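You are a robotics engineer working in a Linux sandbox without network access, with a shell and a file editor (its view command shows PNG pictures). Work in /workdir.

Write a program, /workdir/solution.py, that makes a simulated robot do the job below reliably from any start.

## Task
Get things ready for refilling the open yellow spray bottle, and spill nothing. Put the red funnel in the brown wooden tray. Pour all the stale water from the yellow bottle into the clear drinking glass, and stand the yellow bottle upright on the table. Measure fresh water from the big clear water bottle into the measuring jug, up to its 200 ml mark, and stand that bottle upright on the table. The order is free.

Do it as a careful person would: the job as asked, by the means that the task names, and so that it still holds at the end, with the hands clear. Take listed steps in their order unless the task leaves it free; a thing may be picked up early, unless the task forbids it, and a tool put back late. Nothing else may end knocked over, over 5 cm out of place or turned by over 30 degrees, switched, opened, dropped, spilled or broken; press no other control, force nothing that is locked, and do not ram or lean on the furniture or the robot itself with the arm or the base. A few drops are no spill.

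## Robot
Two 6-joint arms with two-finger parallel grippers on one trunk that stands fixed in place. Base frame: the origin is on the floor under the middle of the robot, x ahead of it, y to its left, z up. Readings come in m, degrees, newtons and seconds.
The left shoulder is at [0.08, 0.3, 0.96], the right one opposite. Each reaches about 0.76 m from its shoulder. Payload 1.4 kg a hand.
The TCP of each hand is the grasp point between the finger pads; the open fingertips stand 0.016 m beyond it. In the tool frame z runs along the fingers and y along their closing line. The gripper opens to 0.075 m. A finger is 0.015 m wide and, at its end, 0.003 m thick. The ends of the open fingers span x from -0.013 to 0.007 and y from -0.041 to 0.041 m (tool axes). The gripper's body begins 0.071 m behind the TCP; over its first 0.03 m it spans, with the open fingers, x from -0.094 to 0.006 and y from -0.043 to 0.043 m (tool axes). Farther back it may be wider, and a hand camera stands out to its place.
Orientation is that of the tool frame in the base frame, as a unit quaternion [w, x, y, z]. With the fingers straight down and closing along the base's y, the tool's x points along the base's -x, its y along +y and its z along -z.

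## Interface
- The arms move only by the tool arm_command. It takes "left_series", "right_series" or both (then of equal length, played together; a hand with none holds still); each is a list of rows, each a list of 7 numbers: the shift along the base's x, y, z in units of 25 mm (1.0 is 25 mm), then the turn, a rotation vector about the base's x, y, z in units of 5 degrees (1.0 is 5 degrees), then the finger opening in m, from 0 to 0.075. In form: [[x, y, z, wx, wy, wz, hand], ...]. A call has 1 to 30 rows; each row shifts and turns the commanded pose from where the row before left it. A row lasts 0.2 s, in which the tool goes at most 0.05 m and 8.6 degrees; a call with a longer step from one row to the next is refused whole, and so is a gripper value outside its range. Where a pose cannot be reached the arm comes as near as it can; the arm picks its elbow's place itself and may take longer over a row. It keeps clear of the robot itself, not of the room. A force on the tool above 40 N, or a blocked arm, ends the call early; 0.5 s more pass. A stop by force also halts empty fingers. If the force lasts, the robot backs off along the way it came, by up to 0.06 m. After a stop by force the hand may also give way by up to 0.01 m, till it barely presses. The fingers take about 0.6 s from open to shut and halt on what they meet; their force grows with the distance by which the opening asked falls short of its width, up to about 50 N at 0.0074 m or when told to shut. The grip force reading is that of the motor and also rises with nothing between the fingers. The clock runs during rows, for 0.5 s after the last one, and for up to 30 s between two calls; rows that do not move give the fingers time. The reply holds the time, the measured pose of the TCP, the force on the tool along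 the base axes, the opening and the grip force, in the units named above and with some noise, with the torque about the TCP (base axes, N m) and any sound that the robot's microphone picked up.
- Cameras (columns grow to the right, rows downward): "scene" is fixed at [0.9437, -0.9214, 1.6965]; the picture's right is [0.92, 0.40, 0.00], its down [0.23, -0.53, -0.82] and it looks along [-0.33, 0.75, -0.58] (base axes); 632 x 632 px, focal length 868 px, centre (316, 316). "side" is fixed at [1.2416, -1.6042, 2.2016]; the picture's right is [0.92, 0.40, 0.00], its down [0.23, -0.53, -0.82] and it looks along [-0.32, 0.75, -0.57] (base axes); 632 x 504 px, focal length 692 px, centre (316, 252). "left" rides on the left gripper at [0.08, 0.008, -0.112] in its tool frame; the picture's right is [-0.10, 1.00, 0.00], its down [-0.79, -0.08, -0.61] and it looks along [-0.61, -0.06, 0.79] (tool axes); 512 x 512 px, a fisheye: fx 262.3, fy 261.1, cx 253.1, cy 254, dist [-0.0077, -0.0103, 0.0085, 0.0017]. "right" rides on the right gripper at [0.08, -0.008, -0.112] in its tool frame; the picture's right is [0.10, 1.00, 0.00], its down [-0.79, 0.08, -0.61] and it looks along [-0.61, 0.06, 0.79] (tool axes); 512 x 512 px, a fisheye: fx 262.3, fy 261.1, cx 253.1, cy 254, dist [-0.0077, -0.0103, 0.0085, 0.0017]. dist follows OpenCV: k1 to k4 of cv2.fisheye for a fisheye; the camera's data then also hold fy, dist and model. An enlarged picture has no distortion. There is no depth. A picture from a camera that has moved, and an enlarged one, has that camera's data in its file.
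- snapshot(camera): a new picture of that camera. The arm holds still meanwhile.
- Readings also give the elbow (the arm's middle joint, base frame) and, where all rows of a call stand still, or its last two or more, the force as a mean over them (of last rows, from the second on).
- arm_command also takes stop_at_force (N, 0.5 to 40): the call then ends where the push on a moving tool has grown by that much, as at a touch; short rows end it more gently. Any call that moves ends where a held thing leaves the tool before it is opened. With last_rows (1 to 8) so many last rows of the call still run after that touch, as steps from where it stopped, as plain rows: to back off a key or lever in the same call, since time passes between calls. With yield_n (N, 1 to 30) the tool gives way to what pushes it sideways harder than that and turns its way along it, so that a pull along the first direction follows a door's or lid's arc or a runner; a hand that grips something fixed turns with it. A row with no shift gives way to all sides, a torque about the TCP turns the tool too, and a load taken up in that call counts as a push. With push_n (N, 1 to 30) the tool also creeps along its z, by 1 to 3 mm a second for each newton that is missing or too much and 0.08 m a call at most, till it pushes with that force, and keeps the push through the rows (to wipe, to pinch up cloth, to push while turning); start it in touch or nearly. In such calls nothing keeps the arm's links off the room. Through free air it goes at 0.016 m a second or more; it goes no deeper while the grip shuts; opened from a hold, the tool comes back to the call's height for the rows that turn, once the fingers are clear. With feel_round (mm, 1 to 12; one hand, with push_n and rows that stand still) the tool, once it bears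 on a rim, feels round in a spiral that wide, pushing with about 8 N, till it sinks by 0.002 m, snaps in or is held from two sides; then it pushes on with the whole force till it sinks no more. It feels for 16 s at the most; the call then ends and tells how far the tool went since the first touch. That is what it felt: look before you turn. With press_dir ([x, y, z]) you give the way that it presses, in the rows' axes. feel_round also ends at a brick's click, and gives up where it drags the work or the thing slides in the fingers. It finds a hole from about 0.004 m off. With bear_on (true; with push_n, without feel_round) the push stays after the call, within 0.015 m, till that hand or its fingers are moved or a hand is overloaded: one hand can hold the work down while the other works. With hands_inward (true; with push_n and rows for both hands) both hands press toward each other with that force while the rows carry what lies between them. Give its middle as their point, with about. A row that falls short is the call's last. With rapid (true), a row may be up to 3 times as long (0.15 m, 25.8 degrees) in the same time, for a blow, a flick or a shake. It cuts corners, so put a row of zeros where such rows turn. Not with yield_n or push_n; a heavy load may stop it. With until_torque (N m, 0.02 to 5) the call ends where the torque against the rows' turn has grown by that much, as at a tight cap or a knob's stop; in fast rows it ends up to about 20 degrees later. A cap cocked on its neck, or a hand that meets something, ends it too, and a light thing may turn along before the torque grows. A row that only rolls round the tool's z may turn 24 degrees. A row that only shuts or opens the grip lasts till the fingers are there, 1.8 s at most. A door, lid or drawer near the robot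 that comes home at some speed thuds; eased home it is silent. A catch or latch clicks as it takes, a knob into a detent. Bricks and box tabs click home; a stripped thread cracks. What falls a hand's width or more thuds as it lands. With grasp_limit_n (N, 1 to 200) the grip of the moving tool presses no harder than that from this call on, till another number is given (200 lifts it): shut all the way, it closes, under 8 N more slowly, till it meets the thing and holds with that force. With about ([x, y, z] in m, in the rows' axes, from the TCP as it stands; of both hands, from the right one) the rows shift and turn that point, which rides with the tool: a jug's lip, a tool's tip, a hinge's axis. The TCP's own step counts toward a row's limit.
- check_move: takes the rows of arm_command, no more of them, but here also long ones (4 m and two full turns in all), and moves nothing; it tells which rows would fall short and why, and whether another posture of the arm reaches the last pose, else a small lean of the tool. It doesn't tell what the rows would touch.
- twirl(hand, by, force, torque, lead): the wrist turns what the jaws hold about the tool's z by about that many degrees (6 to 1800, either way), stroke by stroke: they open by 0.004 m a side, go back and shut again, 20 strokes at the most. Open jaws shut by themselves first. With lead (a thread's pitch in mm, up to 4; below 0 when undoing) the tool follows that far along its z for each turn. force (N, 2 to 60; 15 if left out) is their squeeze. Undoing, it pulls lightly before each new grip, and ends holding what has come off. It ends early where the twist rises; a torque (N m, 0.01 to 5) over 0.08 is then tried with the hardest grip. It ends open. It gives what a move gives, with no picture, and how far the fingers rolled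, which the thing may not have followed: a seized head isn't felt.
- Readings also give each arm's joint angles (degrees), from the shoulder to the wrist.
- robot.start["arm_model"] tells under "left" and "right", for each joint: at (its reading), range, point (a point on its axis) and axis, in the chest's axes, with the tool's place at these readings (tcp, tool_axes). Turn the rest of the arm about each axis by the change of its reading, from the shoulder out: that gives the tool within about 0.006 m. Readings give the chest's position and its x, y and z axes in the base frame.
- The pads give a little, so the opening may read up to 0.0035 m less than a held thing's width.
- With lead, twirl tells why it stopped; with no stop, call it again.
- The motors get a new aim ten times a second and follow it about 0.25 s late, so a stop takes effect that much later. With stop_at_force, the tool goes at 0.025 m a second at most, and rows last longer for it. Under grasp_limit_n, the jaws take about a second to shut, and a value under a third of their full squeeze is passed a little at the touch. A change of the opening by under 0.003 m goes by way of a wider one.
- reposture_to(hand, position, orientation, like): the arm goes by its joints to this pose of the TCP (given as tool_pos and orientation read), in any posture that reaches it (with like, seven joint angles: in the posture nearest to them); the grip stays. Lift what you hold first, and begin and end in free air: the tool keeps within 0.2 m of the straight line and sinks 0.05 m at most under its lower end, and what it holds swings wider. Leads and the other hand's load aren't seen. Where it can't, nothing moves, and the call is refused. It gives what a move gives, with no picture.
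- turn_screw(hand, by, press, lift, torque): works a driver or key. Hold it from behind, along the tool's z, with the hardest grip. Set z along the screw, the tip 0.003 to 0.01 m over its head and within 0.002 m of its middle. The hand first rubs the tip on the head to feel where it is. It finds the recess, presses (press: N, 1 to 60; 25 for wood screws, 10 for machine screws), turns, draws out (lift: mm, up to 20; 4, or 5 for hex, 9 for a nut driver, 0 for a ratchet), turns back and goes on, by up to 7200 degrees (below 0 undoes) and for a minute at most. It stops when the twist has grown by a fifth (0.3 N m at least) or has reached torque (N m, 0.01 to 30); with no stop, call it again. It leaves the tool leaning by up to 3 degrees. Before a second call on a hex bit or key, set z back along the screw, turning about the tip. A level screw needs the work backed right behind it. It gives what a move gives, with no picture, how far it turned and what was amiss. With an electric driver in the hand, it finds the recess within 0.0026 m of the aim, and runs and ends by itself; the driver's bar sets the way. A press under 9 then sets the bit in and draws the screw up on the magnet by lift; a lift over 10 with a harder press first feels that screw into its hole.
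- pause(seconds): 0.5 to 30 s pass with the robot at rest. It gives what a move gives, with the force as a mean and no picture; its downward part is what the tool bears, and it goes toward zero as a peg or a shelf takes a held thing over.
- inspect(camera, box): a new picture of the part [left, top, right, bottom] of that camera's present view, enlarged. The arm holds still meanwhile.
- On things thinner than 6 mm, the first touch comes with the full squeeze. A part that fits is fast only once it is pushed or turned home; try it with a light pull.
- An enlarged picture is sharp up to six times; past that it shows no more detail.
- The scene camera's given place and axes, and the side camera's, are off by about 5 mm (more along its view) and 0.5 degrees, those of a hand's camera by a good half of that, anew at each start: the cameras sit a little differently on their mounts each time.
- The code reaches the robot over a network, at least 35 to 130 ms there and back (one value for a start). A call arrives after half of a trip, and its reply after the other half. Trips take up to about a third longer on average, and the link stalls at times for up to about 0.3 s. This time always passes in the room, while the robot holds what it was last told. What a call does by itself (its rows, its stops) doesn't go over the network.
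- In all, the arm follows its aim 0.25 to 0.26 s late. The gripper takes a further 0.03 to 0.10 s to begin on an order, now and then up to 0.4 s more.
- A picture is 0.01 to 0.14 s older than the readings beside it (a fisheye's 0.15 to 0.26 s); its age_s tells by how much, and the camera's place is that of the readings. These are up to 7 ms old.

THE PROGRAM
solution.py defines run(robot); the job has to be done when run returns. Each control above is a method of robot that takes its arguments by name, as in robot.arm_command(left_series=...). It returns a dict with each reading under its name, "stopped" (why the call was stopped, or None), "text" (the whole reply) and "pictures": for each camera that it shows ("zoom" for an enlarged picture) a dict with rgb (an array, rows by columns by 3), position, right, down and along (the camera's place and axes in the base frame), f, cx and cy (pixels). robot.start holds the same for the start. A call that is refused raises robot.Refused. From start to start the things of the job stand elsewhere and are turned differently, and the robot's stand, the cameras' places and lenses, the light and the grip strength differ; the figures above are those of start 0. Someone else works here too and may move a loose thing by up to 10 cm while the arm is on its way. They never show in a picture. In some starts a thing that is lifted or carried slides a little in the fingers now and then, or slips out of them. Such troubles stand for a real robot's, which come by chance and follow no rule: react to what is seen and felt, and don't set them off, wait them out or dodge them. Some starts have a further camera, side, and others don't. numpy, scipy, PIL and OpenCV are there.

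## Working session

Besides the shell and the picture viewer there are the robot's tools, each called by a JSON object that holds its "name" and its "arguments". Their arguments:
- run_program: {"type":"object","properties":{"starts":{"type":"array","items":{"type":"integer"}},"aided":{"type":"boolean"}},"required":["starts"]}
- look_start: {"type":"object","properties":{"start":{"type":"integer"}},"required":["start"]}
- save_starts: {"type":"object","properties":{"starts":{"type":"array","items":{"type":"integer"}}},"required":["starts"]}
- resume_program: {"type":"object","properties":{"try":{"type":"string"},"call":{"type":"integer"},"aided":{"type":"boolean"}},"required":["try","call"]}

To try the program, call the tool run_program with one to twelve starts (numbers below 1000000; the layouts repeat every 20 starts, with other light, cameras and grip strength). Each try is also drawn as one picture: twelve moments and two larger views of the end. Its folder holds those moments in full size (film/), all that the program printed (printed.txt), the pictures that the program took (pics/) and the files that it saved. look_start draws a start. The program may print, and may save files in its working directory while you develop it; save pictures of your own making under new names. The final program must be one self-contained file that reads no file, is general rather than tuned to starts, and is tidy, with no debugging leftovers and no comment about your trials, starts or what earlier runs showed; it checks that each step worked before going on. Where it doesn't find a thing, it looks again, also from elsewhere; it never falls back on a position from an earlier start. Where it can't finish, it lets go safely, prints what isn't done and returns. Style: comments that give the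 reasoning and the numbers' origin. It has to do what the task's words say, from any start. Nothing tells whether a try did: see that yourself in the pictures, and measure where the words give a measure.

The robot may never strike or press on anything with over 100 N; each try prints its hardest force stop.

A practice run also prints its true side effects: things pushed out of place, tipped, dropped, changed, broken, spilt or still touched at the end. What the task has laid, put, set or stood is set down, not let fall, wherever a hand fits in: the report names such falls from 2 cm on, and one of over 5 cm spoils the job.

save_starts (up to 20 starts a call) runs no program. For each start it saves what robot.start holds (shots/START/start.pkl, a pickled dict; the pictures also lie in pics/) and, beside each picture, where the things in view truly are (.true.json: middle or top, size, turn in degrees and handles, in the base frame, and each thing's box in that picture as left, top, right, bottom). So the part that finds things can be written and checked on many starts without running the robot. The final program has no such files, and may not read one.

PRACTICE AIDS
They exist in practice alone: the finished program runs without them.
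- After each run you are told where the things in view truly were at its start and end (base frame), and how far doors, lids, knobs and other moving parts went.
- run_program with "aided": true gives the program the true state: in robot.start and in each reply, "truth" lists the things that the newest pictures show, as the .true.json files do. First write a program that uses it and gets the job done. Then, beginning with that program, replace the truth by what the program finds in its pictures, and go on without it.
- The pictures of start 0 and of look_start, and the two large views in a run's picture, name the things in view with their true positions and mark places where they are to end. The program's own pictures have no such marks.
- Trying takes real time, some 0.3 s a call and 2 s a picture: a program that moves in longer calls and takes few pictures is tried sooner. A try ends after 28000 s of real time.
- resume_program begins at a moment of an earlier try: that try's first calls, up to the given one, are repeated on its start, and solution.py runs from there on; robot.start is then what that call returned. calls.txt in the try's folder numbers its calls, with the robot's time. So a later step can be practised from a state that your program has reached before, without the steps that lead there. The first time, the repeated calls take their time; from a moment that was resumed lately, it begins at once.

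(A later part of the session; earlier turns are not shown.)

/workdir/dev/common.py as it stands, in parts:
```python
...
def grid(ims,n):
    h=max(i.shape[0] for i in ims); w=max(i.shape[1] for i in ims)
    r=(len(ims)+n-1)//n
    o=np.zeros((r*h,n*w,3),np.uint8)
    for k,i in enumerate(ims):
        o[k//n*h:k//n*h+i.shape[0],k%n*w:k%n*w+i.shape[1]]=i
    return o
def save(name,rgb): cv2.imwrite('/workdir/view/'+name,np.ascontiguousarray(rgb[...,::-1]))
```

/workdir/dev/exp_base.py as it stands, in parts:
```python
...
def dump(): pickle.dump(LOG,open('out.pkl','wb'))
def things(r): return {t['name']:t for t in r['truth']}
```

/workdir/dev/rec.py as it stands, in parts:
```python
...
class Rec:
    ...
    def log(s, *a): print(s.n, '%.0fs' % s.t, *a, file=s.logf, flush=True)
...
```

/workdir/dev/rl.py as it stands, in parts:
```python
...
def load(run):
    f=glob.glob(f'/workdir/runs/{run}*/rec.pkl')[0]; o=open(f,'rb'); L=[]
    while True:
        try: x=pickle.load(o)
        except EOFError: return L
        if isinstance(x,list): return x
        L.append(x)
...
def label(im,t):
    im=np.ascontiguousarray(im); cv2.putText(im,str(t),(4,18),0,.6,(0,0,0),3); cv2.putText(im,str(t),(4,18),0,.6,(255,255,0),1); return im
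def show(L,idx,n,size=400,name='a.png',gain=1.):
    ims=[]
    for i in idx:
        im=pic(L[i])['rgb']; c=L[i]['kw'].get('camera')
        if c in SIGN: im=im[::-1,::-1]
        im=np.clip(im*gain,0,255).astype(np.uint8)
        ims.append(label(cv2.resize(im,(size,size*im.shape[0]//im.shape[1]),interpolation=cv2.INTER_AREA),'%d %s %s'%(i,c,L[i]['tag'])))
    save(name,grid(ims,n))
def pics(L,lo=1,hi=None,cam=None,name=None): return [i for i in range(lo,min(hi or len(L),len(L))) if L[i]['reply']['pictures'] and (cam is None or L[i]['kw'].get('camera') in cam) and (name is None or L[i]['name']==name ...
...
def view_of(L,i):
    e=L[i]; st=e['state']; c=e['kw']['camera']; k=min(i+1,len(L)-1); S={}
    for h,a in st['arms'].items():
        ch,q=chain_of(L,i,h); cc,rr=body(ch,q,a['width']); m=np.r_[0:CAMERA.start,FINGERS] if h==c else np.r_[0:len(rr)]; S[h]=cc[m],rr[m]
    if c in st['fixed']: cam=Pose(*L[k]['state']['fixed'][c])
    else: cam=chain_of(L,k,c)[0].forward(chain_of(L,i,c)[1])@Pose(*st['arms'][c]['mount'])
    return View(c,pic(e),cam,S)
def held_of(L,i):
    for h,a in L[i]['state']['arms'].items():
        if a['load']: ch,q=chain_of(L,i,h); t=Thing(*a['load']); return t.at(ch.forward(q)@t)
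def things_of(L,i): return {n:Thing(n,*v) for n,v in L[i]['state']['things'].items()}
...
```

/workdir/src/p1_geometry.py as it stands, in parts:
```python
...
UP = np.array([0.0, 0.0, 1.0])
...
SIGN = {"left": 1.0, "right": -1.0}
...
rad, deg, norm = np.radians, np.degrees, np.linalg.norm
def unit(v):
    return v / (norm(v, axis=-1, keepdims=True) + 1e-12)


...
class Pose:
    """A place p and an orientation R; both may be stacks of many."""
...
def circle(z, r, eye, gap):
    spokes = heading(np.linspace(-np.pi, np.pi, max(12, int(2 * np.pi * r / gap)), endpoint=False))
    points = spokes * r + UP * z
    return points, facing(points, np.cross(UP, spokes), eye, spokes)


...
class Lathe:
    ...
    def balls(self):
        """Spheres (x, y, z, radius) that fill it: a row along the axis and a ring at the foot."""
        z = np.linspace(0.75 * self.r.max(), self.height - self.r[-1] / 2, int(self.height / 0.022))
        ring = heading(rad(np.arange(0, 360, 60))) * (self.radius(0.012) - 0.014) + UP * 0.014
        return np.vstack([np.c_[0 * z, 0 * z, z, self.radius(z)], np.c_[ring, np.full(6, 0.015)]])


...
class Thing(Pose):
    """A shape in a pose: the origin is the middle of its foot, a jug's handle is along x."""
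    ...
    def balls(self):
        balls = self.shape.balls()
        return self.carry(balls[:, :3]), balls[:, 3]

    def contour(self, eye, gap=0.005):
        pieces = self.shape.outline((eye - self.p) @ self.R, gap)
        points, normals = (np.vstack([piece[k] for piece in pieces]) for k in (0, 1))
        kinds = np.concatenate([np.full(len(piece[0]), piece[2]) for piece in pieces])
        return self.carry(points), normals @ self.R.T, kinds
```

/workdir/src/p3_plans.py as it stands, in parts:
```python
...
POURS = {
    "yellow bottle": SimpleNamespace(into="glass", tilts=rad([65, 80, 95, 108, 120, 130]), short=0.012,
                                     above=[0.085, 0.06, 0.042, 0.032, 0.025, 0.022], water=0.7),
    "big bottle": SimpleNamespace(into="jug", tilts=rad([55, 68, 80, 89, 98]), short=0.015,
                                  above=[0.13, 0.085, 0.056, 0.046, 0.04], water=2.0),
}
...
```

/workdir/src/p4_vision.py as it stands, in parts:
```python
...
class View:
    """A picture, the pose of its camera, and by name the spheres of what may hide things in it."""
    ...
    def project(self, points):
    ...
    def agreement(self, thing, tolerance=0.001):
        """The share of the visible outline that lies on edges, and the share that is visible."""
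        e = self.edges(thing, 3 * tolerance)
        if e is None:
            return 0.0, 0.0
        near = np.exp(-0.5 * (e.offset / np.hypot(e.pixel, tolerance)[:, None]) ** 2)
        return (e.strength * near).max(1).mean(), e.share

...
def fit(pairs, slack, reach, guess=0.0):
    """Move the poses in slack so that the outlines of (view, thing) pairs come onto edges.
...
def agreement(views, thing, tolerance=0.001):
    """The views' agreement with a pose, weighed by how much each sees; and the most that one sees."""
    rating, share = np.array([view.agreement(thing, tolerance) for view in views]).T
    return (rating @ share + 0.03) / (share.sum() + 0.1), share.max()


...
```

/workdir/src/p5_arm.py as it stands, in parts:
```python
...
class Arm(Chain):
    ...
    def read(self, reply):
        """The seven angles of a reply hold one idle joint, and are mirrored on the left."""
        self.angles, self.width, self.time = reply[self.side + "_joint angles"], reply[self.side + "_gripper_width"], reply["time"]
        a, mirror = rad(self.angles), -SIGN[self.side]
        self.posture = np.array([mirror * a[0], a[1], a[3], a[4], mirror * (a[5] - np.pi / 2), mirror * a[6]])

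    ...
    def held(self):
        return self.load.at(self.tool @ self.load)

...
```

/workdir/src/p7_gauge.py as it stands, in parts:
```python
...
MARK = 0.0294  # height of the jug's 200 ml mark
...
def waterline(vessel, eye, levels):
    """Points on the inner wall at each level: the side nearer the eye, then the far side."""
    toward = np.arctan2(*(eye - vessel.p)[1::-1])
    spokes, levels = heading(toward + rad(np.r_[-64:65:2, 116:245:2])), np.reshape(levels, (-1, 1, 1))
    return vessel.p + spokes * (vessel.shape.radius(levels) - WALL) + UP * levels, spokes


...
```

View /workdir/view/a.png

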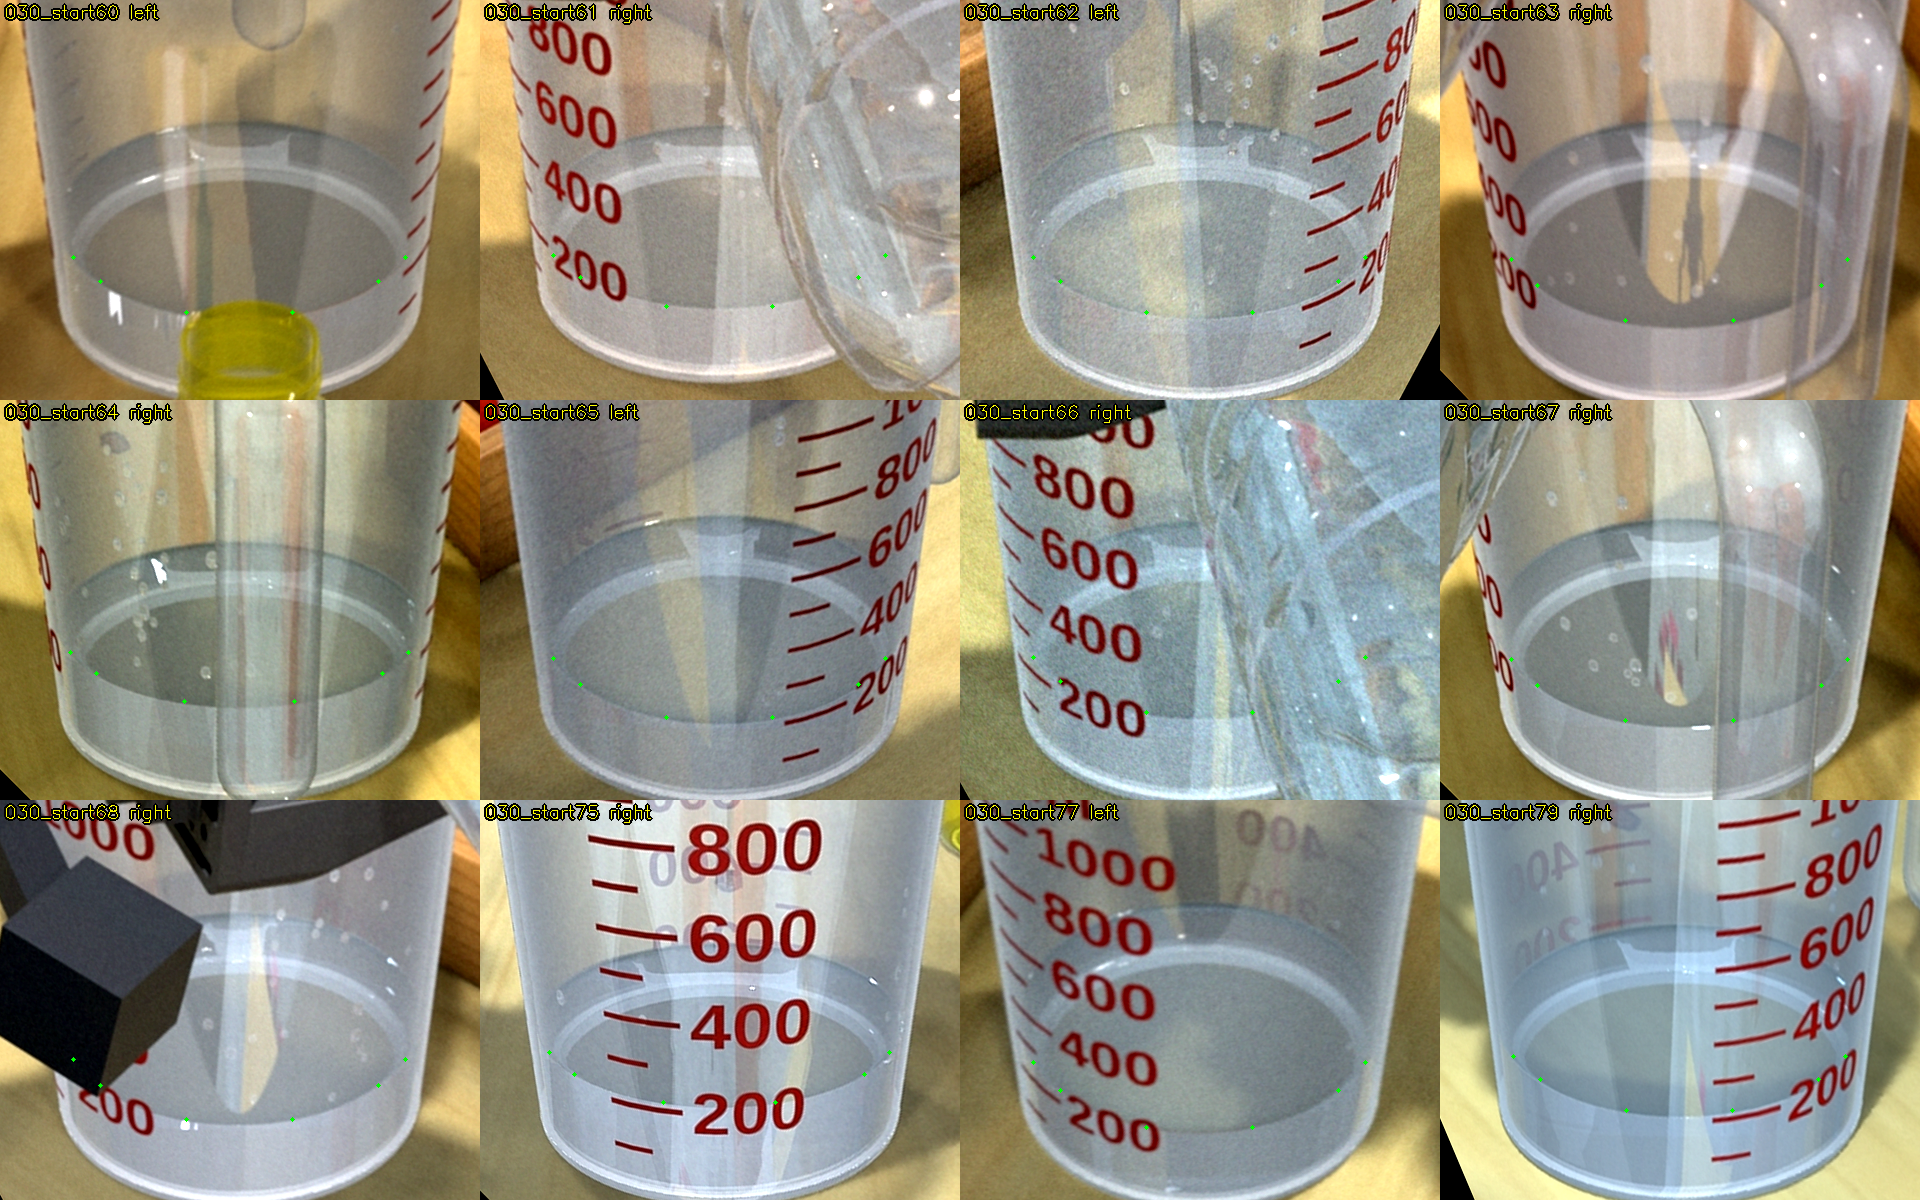

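```bash
cd /workdir; cat dev/rl.py; grep -E "gauge" runs/030_start6[12]/log.txt
```

```text
from lib import *
def load(run):
    f=glob.glob(f'/workdir/runs/{run}*/rec.pkl')[0]; o=open(f,'rb'); L=[]
    while True:
        try: x=pickle.load(o)
        except EOFError: return L
        if isinstance(x,list): return x
        L.append(x)
def pic(e,k=None):
    P=e['reply']['pictures']; p=P[k] if k else next(iter(P.values())); return dict(p,rgb=cv2.imdecode(p['rgb'],cv2.IMREAD_COLOR))
def label(im,t):
    im=np.ascontiguousarray(im); cv2.putText(im,str(t),(4,18),0,.6,(0,0,0),3); cv2.putText(im,str(t),(4,18),0,.6,(255,255,0),1); return im
def show(L,idx,n,size=400,name='a.png',gain=1.):
    ims=[]
    for i in idx:
        im=pic(L[i])['rgb']; c=L[i]['kw'].get('camera')
        if c in SIGN: im=im[::-1,::-1]
        im=np.clip(im*gain,0,255).astype(np.uint8)
        ims.append(label(cv2.resize(im,(size,size*im.shape[0]//im.shape[1]),interpolation=cv2.INTER_AREA),'%d %s %s'%(i,c,L[i]['tag'])))
    save(name,grid(ims,n))
def pics(L,lo=1,hi=None,cam=None,name=None): return [i for i in range(lo,min(hi or len(L),len(L))) if L[i]['reply']['pictures'] and (cam is None or L[i]['kw'].get('camera') in cam) and (name is None or L[i]['name']==name)]
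def chain_of(L,i,h): a=L[i]['state']['arms'][h]; return Chain(h,np.array(a['errors'])),np.array(a['read'])
def view_of(L,i):
    e=L[i]; st=e['state']; c=e['kw']['camera']; k=min(i+1,len(L)-1); S={}
    for h,a in st['arms'].items():
        ch,q=chain_of(L,i,h); cc,rr=body(ch,q,a['width']); m=np.r_[0:CAMERA.start,FINGERS] if h==c else np.r_[0:len(rr)]; S[h]=cc[m],rr[m]
    if c in st['fixed']: cam=Pose(*L[k]['state']['fixed'][c])
    else: cam=chain_of(L,k,c)[0].forward(chain_of(L,i,c)[1])@Pose(*st['arms'][c]['mount'])
    return View(c,pic(e),cam,S)
def held_of(L,i):
    for h,a in L[i]['state']['arms'].items():
        if a['load']: ch,q=chain_of(L,i,h); t=Thing(*a['load']); return t.at(ch.forward(q)@t)
def things_of(L,i): return {n:Thing(n,*v) for n,v in L[i]['state']['things'].items()}
def times(run,L):
    T=[float(l.split()[1]) for l in open(glob.glob(f'/workdir/runs/{run}*/calls.txt')[0])]; return [0]+T[-(len(L)-1):]
runs/030_start61/log.txt:145 140s    gauge ['right', 'scene']
runs/030_start61/log.txt:298 283s    gauge ['right', 'scene']
runs/030_start62/log.txt:139 140s    gauge ['right']
runs/030_start62/log.txt:300 286s    gauge ['left', 'scene']
runs/030_start62/log.txt:712 668s    gauge ['left']
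```

```bash
cd /workdir/dev; export OMP_NUM_THREADS=1; cat lib.py | head -40; cat ../src/p4_vision.py | sed -n 1,220p
```

```text
# loads the parts of the program into one namespace
import glob as _g
for _f in sorted(_g.glob('/workdir/src/p[0-9]_*.py')): exec(compile(open(_f).read(),_f,'exec'))
from common import *
np.set_printoptions(precision=3,suppress=True,linewidth=200)
NAMES={'funnel':'funnel','yellow bottle':'yellow spray bottle','glass':'tumbler','jug':'measuring jug','big bottle':'big water bottle','tray':'tray'}
def true_things(T):
    if isinstance(T,list): T={t['name']:t for t in T}
    o={}
    for k,n in NAMES.items():
        if n in T:
            t=T[n]; c=np.array(t.get('centre',t.get('top'))); R=about(2,np.radians(t['yaw']))
            z=t.get('foot_top_z',[.75])[0]
            o[k]=Thing(k,np.array([c[0],c[1],z])-R[:,0]*{'jug':.0135,'funnel':.0055}.get(k,0),R)
    return o
def true_room(T):
    if isinstance(T,list): T={t['name']:t for t in T}
    room=Room(); room.things=true_things(T); t=room.things['tray']; n=t.R[:,1]*np.sign(t.R[0,1]); room.wall=(n,n@t.p+.19)
    X,Y=np.meshgrid((np.arange(MAP_SIZE[0])+.5)*CELL+MAP_CORNER[0],(np.arange(MAP_SIZE[1])+.5)*CELL+MAP_CORNER[1],indexing='ij')
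    for k,r in (('sponge',.055),('teaspoon',.05),('hand mirror',.08)):
        if k in T: c=T[k].get('centre',T[k].get('top')); room.open_table=np.minimum(room.open_table,np.maximum(np.hypot(X-c[0],Y-c[1])-r,0)).astype(np.float32)
    return room
def read_joints(r,side):
    a=np.radians(r[side+'_joint angles']); s=-SIGN[side]
    return np.array([s*a[0],a[1],a[3],a[4],s*(a[5]-np.pi/2),s*a[6]])
def screens_for(r,own=None):
    C=[];R=[]
    for h in SIGN:
        c,rr=body(Chain(h),read_joints(r,h),r[h+'_gripper_width'])
        if h==own: k=np.r_[12:24,28:len(rr)]; c,rr=c[k],rr[k]
        C.append(c);R.append(rr)
    return np.vstack(C),np.concatenate(R)
def overlay(v,things,im=None,pr=None,r=1):
    im=v.lens['rgb'].copy() if im is None else im; pr=pr or v.project
    for t in things:
        P,N,K=t.contour(v.camera.p); k=v.sees(P)
        for u,kk in zip(pr(P[k]),K[k]):
            if np.abs(u).max()<5000: cv2.circle(im,tuple(u.round().astype(int)),r,(255,0,255) if kk else (0,255,0),-1)
    return im
def crop(v,P,half,size=500):


# ---------------------------------------------------------------------------
# Seeing: the known outlines are laid over the pictures and drawn onto their edges.
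# ---------------------------------------------------------------------------

# Pictures are used as log brightness, yellowness and redness. The last two ignore shadows,
# and on the pine table a clear thing shows as a patch of little yellowness.
CHANNEL_WEIGHT = np.float32([1, 2, 1.5])
TINTS = {"funnel": (0, 0, 2.5), "yellow bottle": (0, 2.5, -2.5), "glass": (0, -5, 0), "jug": (0, -5, 0),
         "big bottle": (0, -5, 0), "tray": (0, 0, 5), "beam": (-2, 0, 0), "fingers": (-2, 0, 0)}


def camera_pose(picture):
    u, _, vt = np.linalg.svd(np.array([picture["right"], picture["down"], picture["along"]]).T)
    return Pose(picture["position"], u @ vt)


class View:
    """A picture, the pose of its camera, and by name the spheres of what may hide things in it."""

    def __init__(self, name, picture, camera, screens):
        self.name, self.lens, self.camera, self.screens = name, picture, camera, screens
        self.fisheye = picture.get("model") == "fisheye"
        log = np.log(cv2.GaussianBlur(picture["rgb"].astype(np.float32), (0, 0), 0.8) + 12)
        red, green, blue = log[..., 0], log[..., 1], log[..., 2]
        self.channels = np.dstack([log.mean(2), (red + green) / 2 - blue, red - green])
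        self.maps = {}

    def project(self, points):
        d, lens = (points - self.camera.p) @ self.camera.R, self.lens
        if self.fisheye:
            r = np.hypot(d[..., :1], d[..., 1:2]) + 1e-12
            angle = np.arctan2(r, d[..., 2:])
            scale = angle * np.polyval([*lens["dist"][::-1], 1], angle**2) / r
        else:
            scale = 1 / np.maximum(d[..., 2:], 1e-3)
        return d[..., :2] * scale * (lens["f"], lens.get("fy", lens["f"])) + (lens["cx"], lens["cy"])

    def sample(self, points):
        u = self.project(points).astype(np.float32)
        return cv2.remap(self.channels, u[..., 0], u[..., 1], cv2.INTER_LINEAR, borderMode=cv2.BORDER_REPLICATE)

    def frames(self, points):
        """Which points lie in the picture (a fisheye's round picture ends 62 degrees off its axis)."""
        u, size = self.project(points), self.channels.shape[1::-1]
        return ((u > 3) & (u < np.subtract(size, 4))).all(-1) & (unit(points - self.camera.p) @ self.camera.R[:, 2] > 0.47)

    def sees(self, points, thing=None):
        """Which points, of this thing if any, are in the picture and not hidden."""
        screens = [spheres for name, spheres in self.screens.items() if thing is None or name != thing.name]
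        return self.frames(points) & in_sight(self.camera.p, points, *joined(screens))

    def pixel(self, points):
        """The size of a pixel at these points."""
        sight = points - self.camera.p
        slant = 1 if self.fisheye else np.abs(unit(sight) @ self.camera.R[:, 2]) ** 1.5
        return norm(sight, axis=-1) / self.lens["f"] * slant

    def edges(self, thing, reach):
        """For each visible point of the outline, the offsets and strengths of the edges near it."""
        points, normals, kinds = thing.contour(self.camera.p)
        seen = self.sees(points, thing)
        if seen.sum() < 6:
            return None
        points, normals, kinds = points[seen], normals[seen], kinds[seen]
        pixel = np.maximum(self.pixel(points), 0.0004)
        n = int(min(reach / np.median(pixel), 40)) + 4
        offsets = np.arange(-n, n + 1) * pixel[:, None]
        strip = self.sample(points[:, None] + offsets[..., None] * normals[:, None])
        step, ridge = np.zeros_like(strip), np.zeros(strip.shape[:2])
        step[:, 1:-1] = strip[:, :-2] - strip[:, 2:]
        edge = norm(step * CHANNEL_WEIGHT, axis=-1) + 0.4 * np.clip(step @ TINTS[thing.name], -0.3, 0.6)
        w, white = int(np.clip(round(0.002 / np.median(pixel)), 2, 4)), strip @ (1, -0.7, 0)
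        before, after = white[:, :-2 * w], white[:, 2 * w:]
        ridge[:, w:-w] = 2 * white[:, w:-w] - np.maximum(before, after) - (before + after) / 2
        answer = np.maximum(np.where(kinds[:, None] == RIDGE, ridge, edge), 0)
        peak = np.zeros(answer.shape, bool)
        peak[:, 1:-1] = (answer[:, 1:-1] > answer[:, :-2]) & (answer[:, 1:-1] >= answer[:, 2:])
        rows, best = np.arange(len(points))[:, None], np.clip(np.argsort(-answer * peak, 1)[:, :6], 1, 2 * n - 1)
        a, b, c = (answer[rows, best + k] for k in (-1, 0, 1))
        offset = (best - n + np.clip((a - c) / (2 * (a - 2 * b + c) - 1e-9), -0.5, 0.5)) * pixel[:, None]
        strength = peak[rows, best] * b**2 / (b**2 + 0.12**2)
        return SimpleNamespace(points=points, normals=normals, pixel=pixel, offset=offset, strength=strength,
                               share=seen.mean())

    def agreement(self, thing, tolerance=0.001):
        """The share of the visible outline that lies on edges, and the share that is visible."""
        e = self.edges(thing, 3 * tolerance)
        if e is None:
            return 0.0, 0.0
        near = np.exp(-0.5 * (e.offset / np.hypot(e.pixel, tolerance)[:, None]) ** 2)
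        return (e.strength * near).max(1).mean(), e.share

    def blurred(self, blur):
        """Maps of the edges in eight directions, and the channels, spread by so many pixels."""
        if blur not in self.maps:
            smooth = cv2.GaussianBlur(self.channels, (0, 0), blur * 0.3) * CHANNEL_WEIGHT * max(1, blur / 2) / 4
            gx, gy = cv2.Sobel(smooth, -1, 1, 0), cv2.Sobel(smooth, -1, 0, 1)
            xx, yy, xy = (gx * gx).sum(2), (gy * gy).sum(2), (gx * gy).sum(2)
            disc = cv2.getStructuringElement(cv2.MORPH_ELLIPSE, (2 * round(blur * 0.7) + 1,) * 2)
            maps = []
            for a in np.arange(8) * np.pi / 4:
                e = np.maximum((xx - yy) * float(np.cos(a)) + 2 * xy * float(np.sin(a)) - 0.3 * (xx + yy), 0)
                maps.append(cv2.GaussianBlur(cv2.dilate(e / (e + 0.1**2), disc), (0, 0), blur / 2))
            self.maps[blur] = np.array(maps), cv2.GaussianBlur(self.channels, (0, 0), blur / 2)
        return self.maps[blur]

    def evidence(self, name, points, normals, kinds, tolerance):
        """A coarse rating of many outlines at once (first axis), point by point."""
        pixel = np.median(self.pixel(points[len(points) // 2]))
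        edges, channels = self.blurred(int(np.clip(round(tolerance / pixel), 1, 12)))
        u = self.project(points)
        out = self.project(points + normals * (0.003 + tolerance)) - u
        along = self.project(points + np.cross(normals, points - self.camera.p) * 0.001) - u
        direction = np.round(np.arctan2(along[..., 1], along[..., 0]) * 8 / np.pi + 4).astype(int) % 8

        def cell(v):
            v = np.clip(v + 0.5, 0, np.subtract(channels.shape[1::-1], 1)).astype(int)
            return v[..., 1], v[..., 0]

        tint, edge = channels @ np.float32(TINTS[name]), edges[(direction, *cell(u))]
        contrast = np.clip(tint[cell(u - out)] - tint[cell(u + out)], -0.5, 1)
        return np.where(kinds == RIDGE, edge, (edge + contrast) / 2)


def fit(pairs, slack, reach, guess=0.0):
    """Move the poses in slack so that the outlines of (view, thing) pairs come onto edges.

    slack gives each pose's six uncertainties (0 holds it fast), or their covariance; guess is a first step,
    and reach how far off the outlines may be after it. Every point is drawn to all edges near it,
    ever more choosily. Returns the information matrix: how firmly the edges hold the poses.
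    """
    poses = list(slack)
    prior = block_diag(*(np.diag(np.square(s)) if np.ndim(s) == 1 else s for s in slack.values()))
    moved, firmness = np.zeros(len(prior)), np.zeros_like(prior)

    def move(step):
        moved[:] += step
        for pose, part in zip(poses, step.reshape(-1, 6)):
            pose.nudge(part)

    move(moved + guess)
    for reach in np.maximum(reach / np.array([1, 2, 4]), 0.002):
        rows, found = [], []
        for view, thing in pairs:
            e = view.edges(thing, 1.5 * reach)
            if e is not None:
                signs = [(pose is thing) - (pose is view.camera) for pose in poses]
                rows.append(np.hstack([sign * np.c_[e.normals, np.cross(e.points - pose.p, e.normals)]
                                       for sign, pose in zip(signs, poses)]))
                found.append(e)
        if not rows:
            break
        J, step = np.vstack(rows), np.zeros(len(prior))
        pixel, offset, strength = (np.concatenate([getattr(e, k) for e in found]) for k in ("pixel", "offset", "strength"))
        for spread in np.geomspace(0.6 * reach, max(0.12 * reach, 0.0004), 7):
            tolerance = np.hypot(spread, 0.8 * pixel)
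            pull = strength * np.exp(-0.5 * ((offset - (J @ step)[:, None]) / tolerance[:, None]) ** 2)
            total = pull.sum(1) + 1e-9
            weight = total / (total + 0.2) / (2 * tolerance) ** 2
            firmness = J.T @ (J * weight[:, None])
            step = np.linalg.solve(prior @ firmness + np.eye(len(prior)),
                                   prior @ J.T @ (weight * (pull * offset).sum(1) / total) - moved)
        move(step)
    return firmness


def aims(view, things, slack):
    """The likeliest errors of the camera's pose, out of many that are drawn from the covariance slack."""
    eye, spread = view.camera.p, np.sqrt(np.trace(slack[3:, 3:]) / 3)
    draws = np.random.default_rng(0).normal(size=(int(np.clip(80000 * spread, 300, 4000)), 6)) * 1.4
    errors = draws @ np.linalg.cholesky(slack + 1e-12 * np.eye(6)).T
    turns, score, weight = turn(errors[:, 3:]), np.zeros(len(errors)), 1e-9
    for thing in things:
        points, normals, kinds = thing.contour(eye, 0.012)
        k = view.sees(points, thing)
        if k.sum() > 5:
            shifted = eye + (points[k] - eye - errors[:, None, :3]) @ turns
            tolerance = 0.25 * spread * norm(points[k].mean(0) - eye)
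            evidence = view.evidence(thing.name, shifted, normals[k] @ turns, kinds[k], tolerance)
            score += np.where(view.frames(shifted), evidence, 0.15).sum(1) / k.sum() ** 0.5
            weight += k.sum() ** 0.5
    score, found = score / weight - 0.001 * (draws**2).sum(1), []
    for _ in range(3):
        found.append(errors[score.argmax()])
        score[norm(errors[:, 3:] - found[-1][3:], axis=1) < 0.7 * spread] = -1
    return found


def agreement(views, thing, tolerance=0.001):
    """The views' agreement with a pose, weighed by how much each sees; and the most that one sees."""
    rating, share = np.array([view.agreement(thing, tolerance) for view in views]).T
    return (rating @ share + 0.03) / (share.sum() + 0.1), share.max()


def candidates(views, name, centre, half, stances, count):
    """The likeliest poses of a thing within a level rectangle; stances are the poses that it can have on a spot."""
    step = 0.016 if name == "tray" else 0.008
    axes = [np.arange(c - h, c + h, step) for c, h in zip(centre, half)]
    places = np.dstack([*np.meshgrid(*axes, indexing="ij"), np.full([len(a) for a in axes], centre[2])])
    score = np.zeros((len(stances),) + places.shape[:2], np.float32)
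    tiles = itertools.product(*(np.array_split(np.arange(len(a)), int(len(a) / 16) + 1) for a in axes))
    for (i, j), view in itertools.product(list(tiles), views):  # within a tile the outline hardly changes
        tile = places[np.ix_(i, j)].reshape(-1, 1, 3)
        middle = tile.mean((0, 1))
        for k, stance in enumerate(stances):
            points, normals, kinds = Thing(name, middle + stance.p, stance.R).contour(view.camera.p, max(step, 0.01))
            points = points + tile - middle
            seen = view.frames(points)
            if seen.any():
                e = view.evidence(name, points, normals, kinds, 0.6 * step)
                score[k][np.ix_(i, j)] += np.where(seen, e, 0.12).mean(1).reshape(len(i), len(j))
    best, found = score.max(0), []
    for _ in range(count):
        i, j = np.unravel_index(best.argmax(), best.shape)
        stance = stances[score[:, i, j].argmax()]
        found.append(Thing(name, places[i, j] + stance.p, stance.R))
        best[norm(places - places[i, j], axis=-1) < 3 * step] = -1
    return found
```

```bash
cd /workdir/dev; export OMP_NUM_THREADS=1; grep -E "level" ../runs/030_start61/log.txt | sed -n 14,34p; cat > g1.py <<'EOF'
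from rl import *
import sys
L=load(sys.argv[1]); I=[i for i in pics(L,name='inspect') if L[i]['tag'].startswith('measure') and L[i]['kw']['camera']==sys.argv[2]]
a,b=map(int,sys.argv[3:5]); I=[i for i in I if a<=i<=b]; print(I); show(L,I[:12],4,480)
EOF
```

```text
346 314s      level None tilt 90.8
350 317s      level None tilt 91.4
354 319s      level None tilt 91.4
358 322s      level 13.4 mm 79 ml tilt 92.1
362 327s      level 15.7 mm 96 ml tilt 86.2
367 332s      level 15.8 mm 96 ml tilt 84.6
372 338s      level 19.9 mm 128 ml tilt 85.1
377 343s      level 15.8 mm 97 ml tilt 84.2
382 348s      level 15.9 mm 98 ml tilt 84.6
387 354s      level 16.2 mm 100 ml tilt 85.3
392 359s      level 16.7 mm 104 ml tilt 85.8
397 365s      level 25.8 mm 171 ml tilt 86.6
402 370s      level 18.6 mm 117 ml tilt 84.1
407 376s      level 24.5 mm 162 ml tilt 85.0
412 381s      level 18.5 mm 117 ml tilt 82.9
417 387s      level 18.6 mm 117 ml tilt 83.4
422 392s      level 24.9 mm 164 ml tilt 84.0
427 398s      level 18.6 mm 117 ml tilt 82.3
432 403s      level 22.7 mm 148 ml tilt 82.8
437 409s      level 18.5 mm 117 ml tilt 81.8
442 414s      level 18.6 mm 117 ml tilt 82.4
```

```bash
cd /workdir/dev; export OMP_NUM_THREADS=1; cat > g2.py <<'EOF'
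from rl import *
import sys
L=load(sys.argv[1]); ims=[]
for end in map(int,sys.argv[2:]):
  for i in (end-1,end):
    v=view_of(L,i); jug=things_of(L,i)['jug']; c0=Pose(v.camera.p,v.camera.R)
    fit([(v,jug)],{v.camera:[.003]*3+[.01]*3},.004)
    eye=v.camera.p; c=jug.p+UP*.06; z=unit(c-eye); x=unit(np.cross(z,UP)); y=np.cross(z,x)
    gx,gy=np.meshgrid(np.linspace(-.09,.09,450),np.linspace(-.1,.09,475))
    u=v.project(c+gx[...,None]*x+gy[...,None]*y).astype(np.float32)
    im=cv2.remap(v.lens['rgb'],u[...,0],u[...,1],cv2.INTER_CUBIC).astype(float)
    lo,hi=np.percentile(im,(1,99.5)); im=np.clip((im-lo)/(hi-lo)*255,0,255).astype(np.uint8)
    P=jug.contour(eye,.012)[0]; d=P-eye; d=d/(d@z)[:,None]*norm(c-eye)
    for a,b in zip(d@x,d@y): cv2.circle(im,(int((a+.09)/.18*449),int((b+.1)/.19*474)),1,(0,255,0),-1)
    ims.append(label(im,'%d %s agr %.2f'%(i,L[i]['kw']['camera'],v.agreement(jug)[0])))
save('a.png',grid(ims,4))
EOF
python g2.py 030_start61 392 397 402 407
```

```text
(no output)
```

View /workdir/view/a.png

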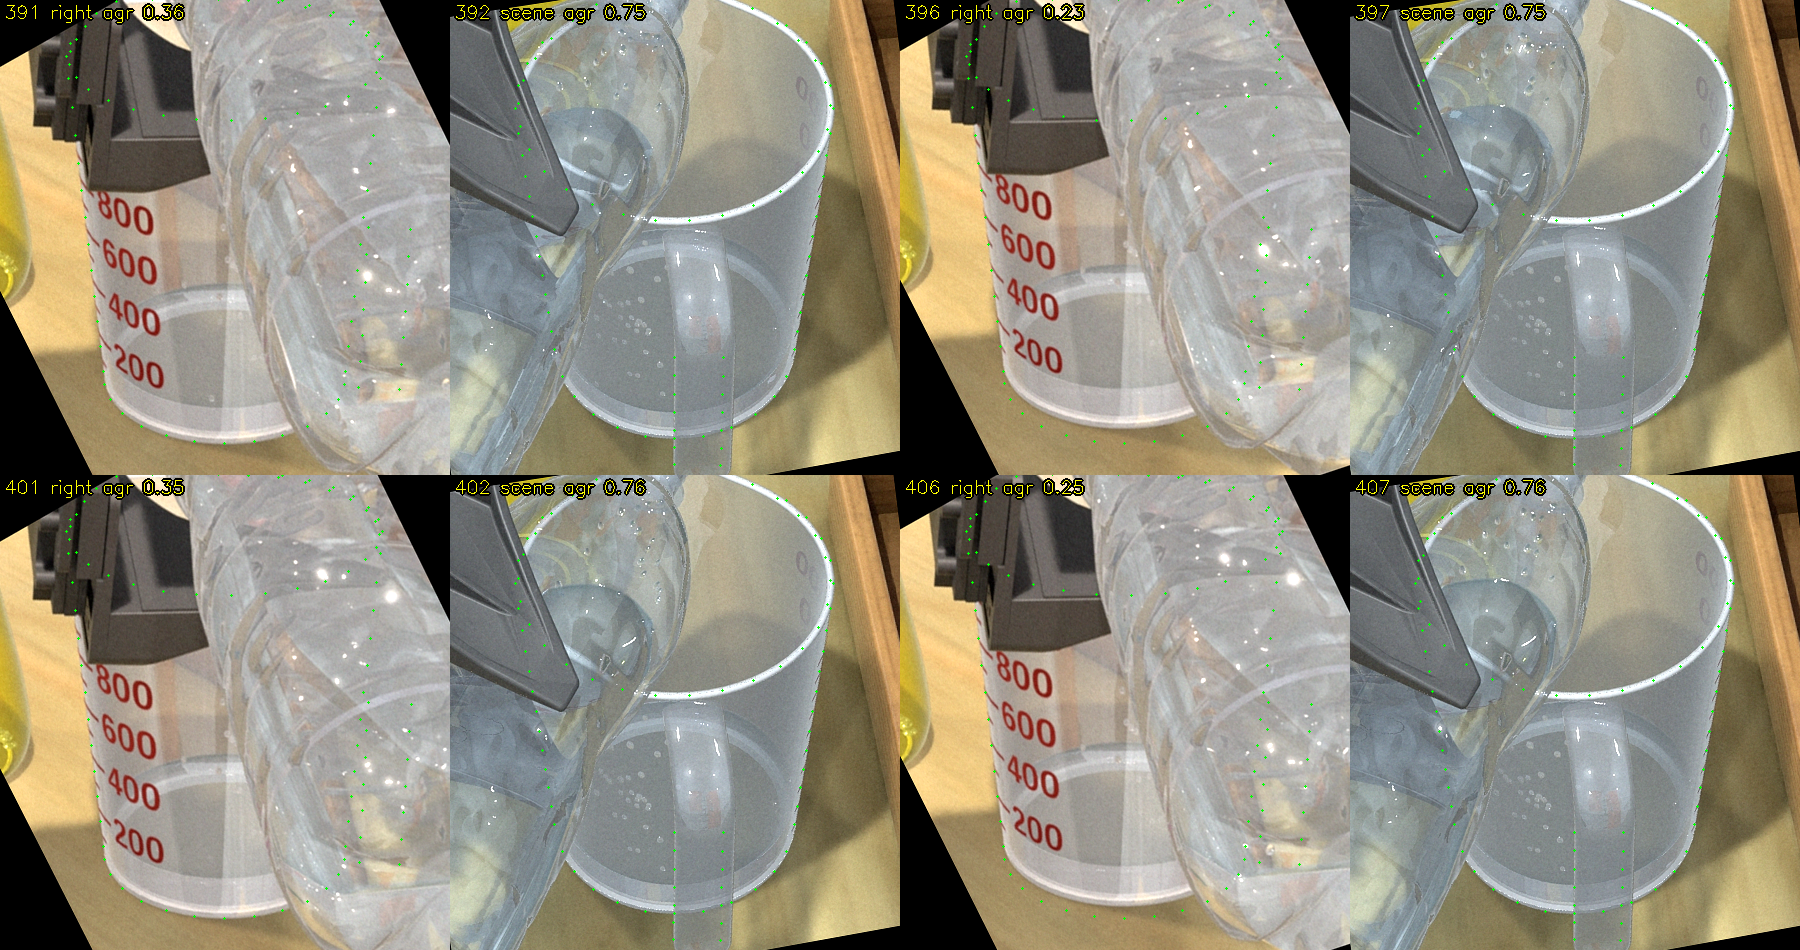

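```bash
cd /workdir/dev; export OMP_NUM_THREADS=1; grep -E "level" ../runs/030_start62/log.txt | grep -v None| sed -n 5,14p; python g2.py 030_start62 $(grep -E "level" ../runs/030_start62/log.txt | grep -v None| sed -n 7,10p | cut -d' ' -f1)
```

```text
357 329s      level 15.6 mm 95 ml tilt 83.0
362 335s      level 15.7 mm 96 ml tilt 83.6
367 340s      level 15.9 mm 98 ml tilt 84.1
372 346s      level 16.5 mm 102 ml tilt 84.8
377 351s      level 21.7 mm 141 ml tilt 85.0
382 357s      level 23.1 mm 151 ml tilt 84.0
387 362s      level 18.7 mm 119 ml tilt 84.6
392 368s      level 24.1 mm 159 ml tilt 85.2
397 374s      level 19.0 mm 121 ml tilt 83.6
402 379s      level 23.6 mm 155 ml tilt 84.0
```

View /workdir/view/a.png

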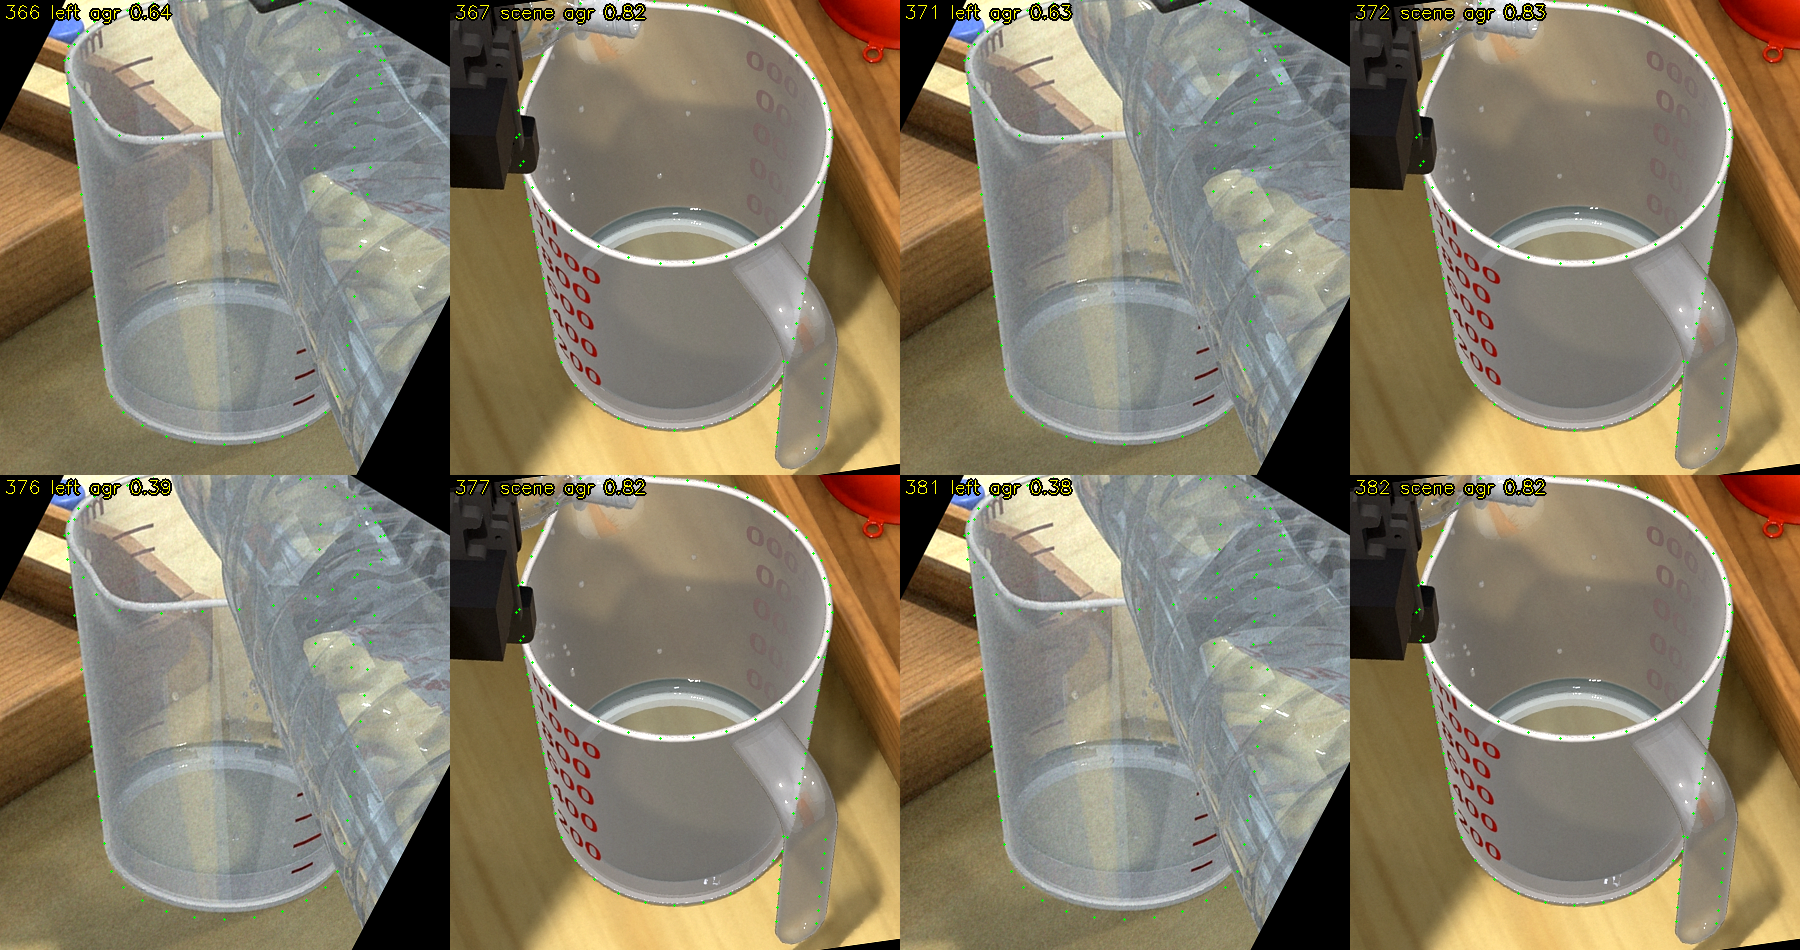

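```bash
cd /workdir/dev; export OMP_NUM_THREADS=1; nproc; cat > g3.py <<'EOF'
# collects the gauge's pictures of all recorded runs
from rl import *
import sys,os
os.makedirs('/tmp/g',exist_ok=True)
for run in sys.argv[1:]:
    L=load(run); lines=open(f'/workdir/runs/{run}/log.txt').read().split('\n'); sets=[]
    for l in lines:
        if ' gauge ' in l:
            n=int(l.split()[0]); names=eval(l.split('gauge')[1]); held=held_of(L,n); vessel=POURS[held.name].into
            end=next((int(x.split()[0]) for x in lines if '== ' in x and int(x.split()[0])>n and x.split()[3] not in('stream','measure','empty')),len(L)-1)
            blank=L[n]['name']=='inspect' and held.name not in L[n]['state']['wetted']
            I=[i for i in pics(L,n-len(names)+1 if blank else n+1,end+1,name='inspect')]
            levels={int(x.split()[0]):(None if 'None' in x else float(x.split()[3])) for x in lines if ' level ' in x}
            P=[]
            for i in I:
                v=view_of(L,i); h=held_of(L,i)
                if h is None: continue
                P.append(dict(i=i,name=v.name,pic=dict(next(iter(L[i]['reply']['pictures'].values()))),cam=(v.camera.p,v.camera.R),screens=v.screens,held=(h.name,h.p,h.R),blank=blank and i<=n,level=levels.get(i,'-'),after=L[i-1]['name']))
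            # the last plain pictures before the gauge was set up
            sets.append(dict(run=run,n=n,names=names,vessel=vessel,things={k:(t.p,t.R) for k,t in things_of(L,n).items()},P=P))
    pickle.dump(sets,open(f'/tmp/g/{run}.pkl','wb'))
EOF
cd ../runs; ls -d 023_* 024_* 030_* | xargs -P 4 -n 2 python ../dev/g3.py; ls /tmp/g | wc -l; cd ../dev; cat > g4.py <<'EOF'
from rl import *
import sys
def mk(p,mask,things,vessel):
    S=dict(p['screens'])
    if mask:
        S['load']=Thing(*p['held']).balls()
        for n,t in things.items():
            if n not in(vessel,'tray'): S[n]=t.balls()
    return View(p['name'],dict(p['pic'],rgb=cv2.imdecode(p['pic']['rgb'],cv2.IMREAD_COLOR)),Pose(*p['cam']),S)
def rise(c0,c1,jug):
    # by how much a waterline read with c0 seems higher than with c1 (mm), near side
    P=waterline(jug,c0.p,MARK)[0][0][32]; d=unit(P-c1.p)@c1.R@c0.R.T; a=norm((P-c0.p)[:2])/norm(d[:2]); return 1000*(c0.p[2]+d[2]*a-P[2])
if __name__=='__main__':
  for f in sys.argv[1:]:
    for s in pickle.load(open(f,'rb')):
        if s['vessel']!='jug': continue
        T={k:Thing(k,*v) for k,v in s['things'].items()}; jug=T['jug']
        for name in s['names']:
            if name not in SIGN: continue
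            out=[]
            for mask in (0,1):
                R=[];A=[]
                for p in [p for p in s['P'] if p['name']==name][::2]:
                    v=mk(p,mask,T,'jug'); c0=Pose(*p['cam']); fit([(v,jug)],{v.camera:[.003]*3+[.01]*3},.004); R.append(rise(c0,v.camera,jug)); A.append(v.agreement(jug))
                out.append('%5.1f %5.1f %5.1f  agr %.2f-%.2f sh %.2f'%(*np.percentile(R,(0,50,100)),np.min(A,0)[0],np.max(A,0)[0],np.mean(A,0)[1]))
            print(s['run'][-2:],name[0],' | '.join(out),flush=True)
EOF
ls /tmp/g/*.pkl | xargs -P 4 -n 2 python g4.py | sort
```

```text
1
32
40 l   1.9   2.3   2.4  agr 0.65-0.66 sh 1.00 |   1.8   2.2   2.3  agr 0.65-0.66 sh 0.94
41 r   2.4   3.1   3.6  agr 0.30-0.40 sh 0.77 |   2.4   3.1   3.6  agr 0.88-0.93 sh 0.23
42 l   3.4   3.5   3.9  agr 0.62-0.69 sh 0.81 |   3.5   3.6   4.0  agr 0.83-0.87 sh 0.48
43 r  -0.0   0.6   1.5  agr 0.61-0.66 sh 0.92 |  -0.1   0.6   1.5  agr 0.80-0.82 sh 0.64
44 r  -0.9  -0.6   0.4  agr 0.79-0.80 sh 1.00 |  -0.9  -0.6   0.4  agr 0.79-0.80 sh 1.00
45 l   2.8   3.6   3.7  agr 0.61-0.69 sh 0.96 |   2.8   3.6   3.7  agr 0.85-0.86 sh 0.64
46 r   2.1   2.5   2.8  agr 0.29-0.41 sh 0.77 |   2.3   2.4   2.8  agr 0.92-0.95 sh 0.18
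47 r  -0.4   0.1   1.2  agr 0.60-0.68 sh 0.92 |  -0.4   0.1   1.2  agr 0.74-0.75 sh 0.73
48 r   2.3   3.1   3.5  agr 0.92-0.93 sh 0.23 |   2.3   3.1   3.5  agr 0.92-0.93 sh 0.23
49 l   2.5   2.6   2.6  agr 0.73-0.75 sh 1.00 |   2.5   2.6   2.6  agr 0.73-0.75 sh 1.00
50 l   1.1   2.2   3.6  agr 0.81-0.82 sh 1.00 |   1.1   2.2   3.6  agr 0.81-0.82 sh 1.00
51 r   2.8   4.8   5.8  agr 0.33-0.42 sh 0.74 |   2.9   4.8   5.8  agr 0.91-0.95 sh 0.19
52 r   0.9   1.1   1.6  agr 0.86-0.89 sh 0.97 |   0.9   1.1   1.6  agr 0.86-0.89 sh 0.97
53 r   0.1   0.3   1.1  agr 0.50-0.61 sh 0.27 |   0.1   0.3   0.4  agr 0.87-0.95 sh 0.14
54 r  -1.2  -0.7   1.8  agr 0.62-0.66 sh 0.88 |  -1.0  -0.6   1.8  agr 0.80-0.80 sh 0.62
55 r   1.0   1.2   1.5  agr 0.86-0.86 sh 1.00 |   1.0   1.2   1.5  agr 0.86-0.86 sh 1.00
56 r   1.3   1.5   1.5  agr 0.66-0.72 sh 1.00 |   1.3   1.5   1.5  agr 0.79-0.80 sh 0.82
57 r   3.5   4.6   5.2  agr 0.73-0.77 sh 0.46 |   3.5   4.6   5.2  agr 0.73-0.77 sh 0.46
58 r   0.1   0.3   0.7  agr 0.78-0.79 sh 1.00 |   0.1   0.3   0.7  agr 0.78-0.79 sh 1.00
59 r   1.2   1.3   1.4  agr 0.85-0.91 sh 0.43 |   1.2   1.3   1.4  agr 0.85-0.91 sh 0.43
60 l   2.3   2.4   2.4  agr 0.69-0.70 sh 1.00 |   2.3   2.3   2.3  agr 0.69-0.71 sh 0.95
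61 r  -1.2   2.6   5.6  agr 0.23-0.39 sh 0.77 |  -3.3   4.4   6.0  agr 0.49-0.94 sh 0.20
62 l   0.7   0.8   1.2  agr 0.71-0.72 sh 1.00 |   0.7   0.8   1.2  agr 0.71-0.72 sh 1.00
62 l  -0.4   3.5   6.9  agr 0.36-0.65 sh 0.77 |   2.1   6.4   6.9  agr 0.48-0.89 sh 0.45
63 r  -1.1   0.2   1.3  agr 0.64-0.76 sh 0.91 |  -1.0   0.2   1.4  agr 0.81-0.83 sh 0.72
64 r   0.9   1.0   1.3  agr 0.78-0.80 sh 0.97 |   0.9   1.0   1.3  agr 0.78-0.80 sh 0.96
65 l   2.3   4.2   5.6  agr 0.61-0.66 sh 0.94 |   2.3   4.2   5.6  agr 0.85-0.86 sh 0.63
66 r   1.3   1.6   1.8  agr 0.33-0.40 sh 0.78 |   1.4   1.5   1.8  agr 0.91-0.95 sh 0.17
67 r  -0.2   0.8   1.5  agr 0.58-0.66 sh 0.92 |  -0.2   0.8   1.5  agr 0.74-0.75 sh 0.71
68 r   1.9   2.0   2.2  agr 0.42-0.49 sh 0.49 |   2.1   2.1   2.3  agr 0.87-0.95 sh 0.19
75 r   1.2   1.3   1.3  agr 0.86-0.86 sh 1.00 |   1.2   1.3   1.3  agr 0.86-0.86 sh 1.00
77 l   3.4   4.7   5.4  agr 0.82-0.83 sh 1.00 |   3.4   4.7   5.4  agr 0.82-0.83 sh 1.00
79 r   1.4   2.5   2.8  agr 0.85-0.86 sh 1.00 |   1.4   2.5   2.8  agr 0.85-0.86 sh 1.00
```

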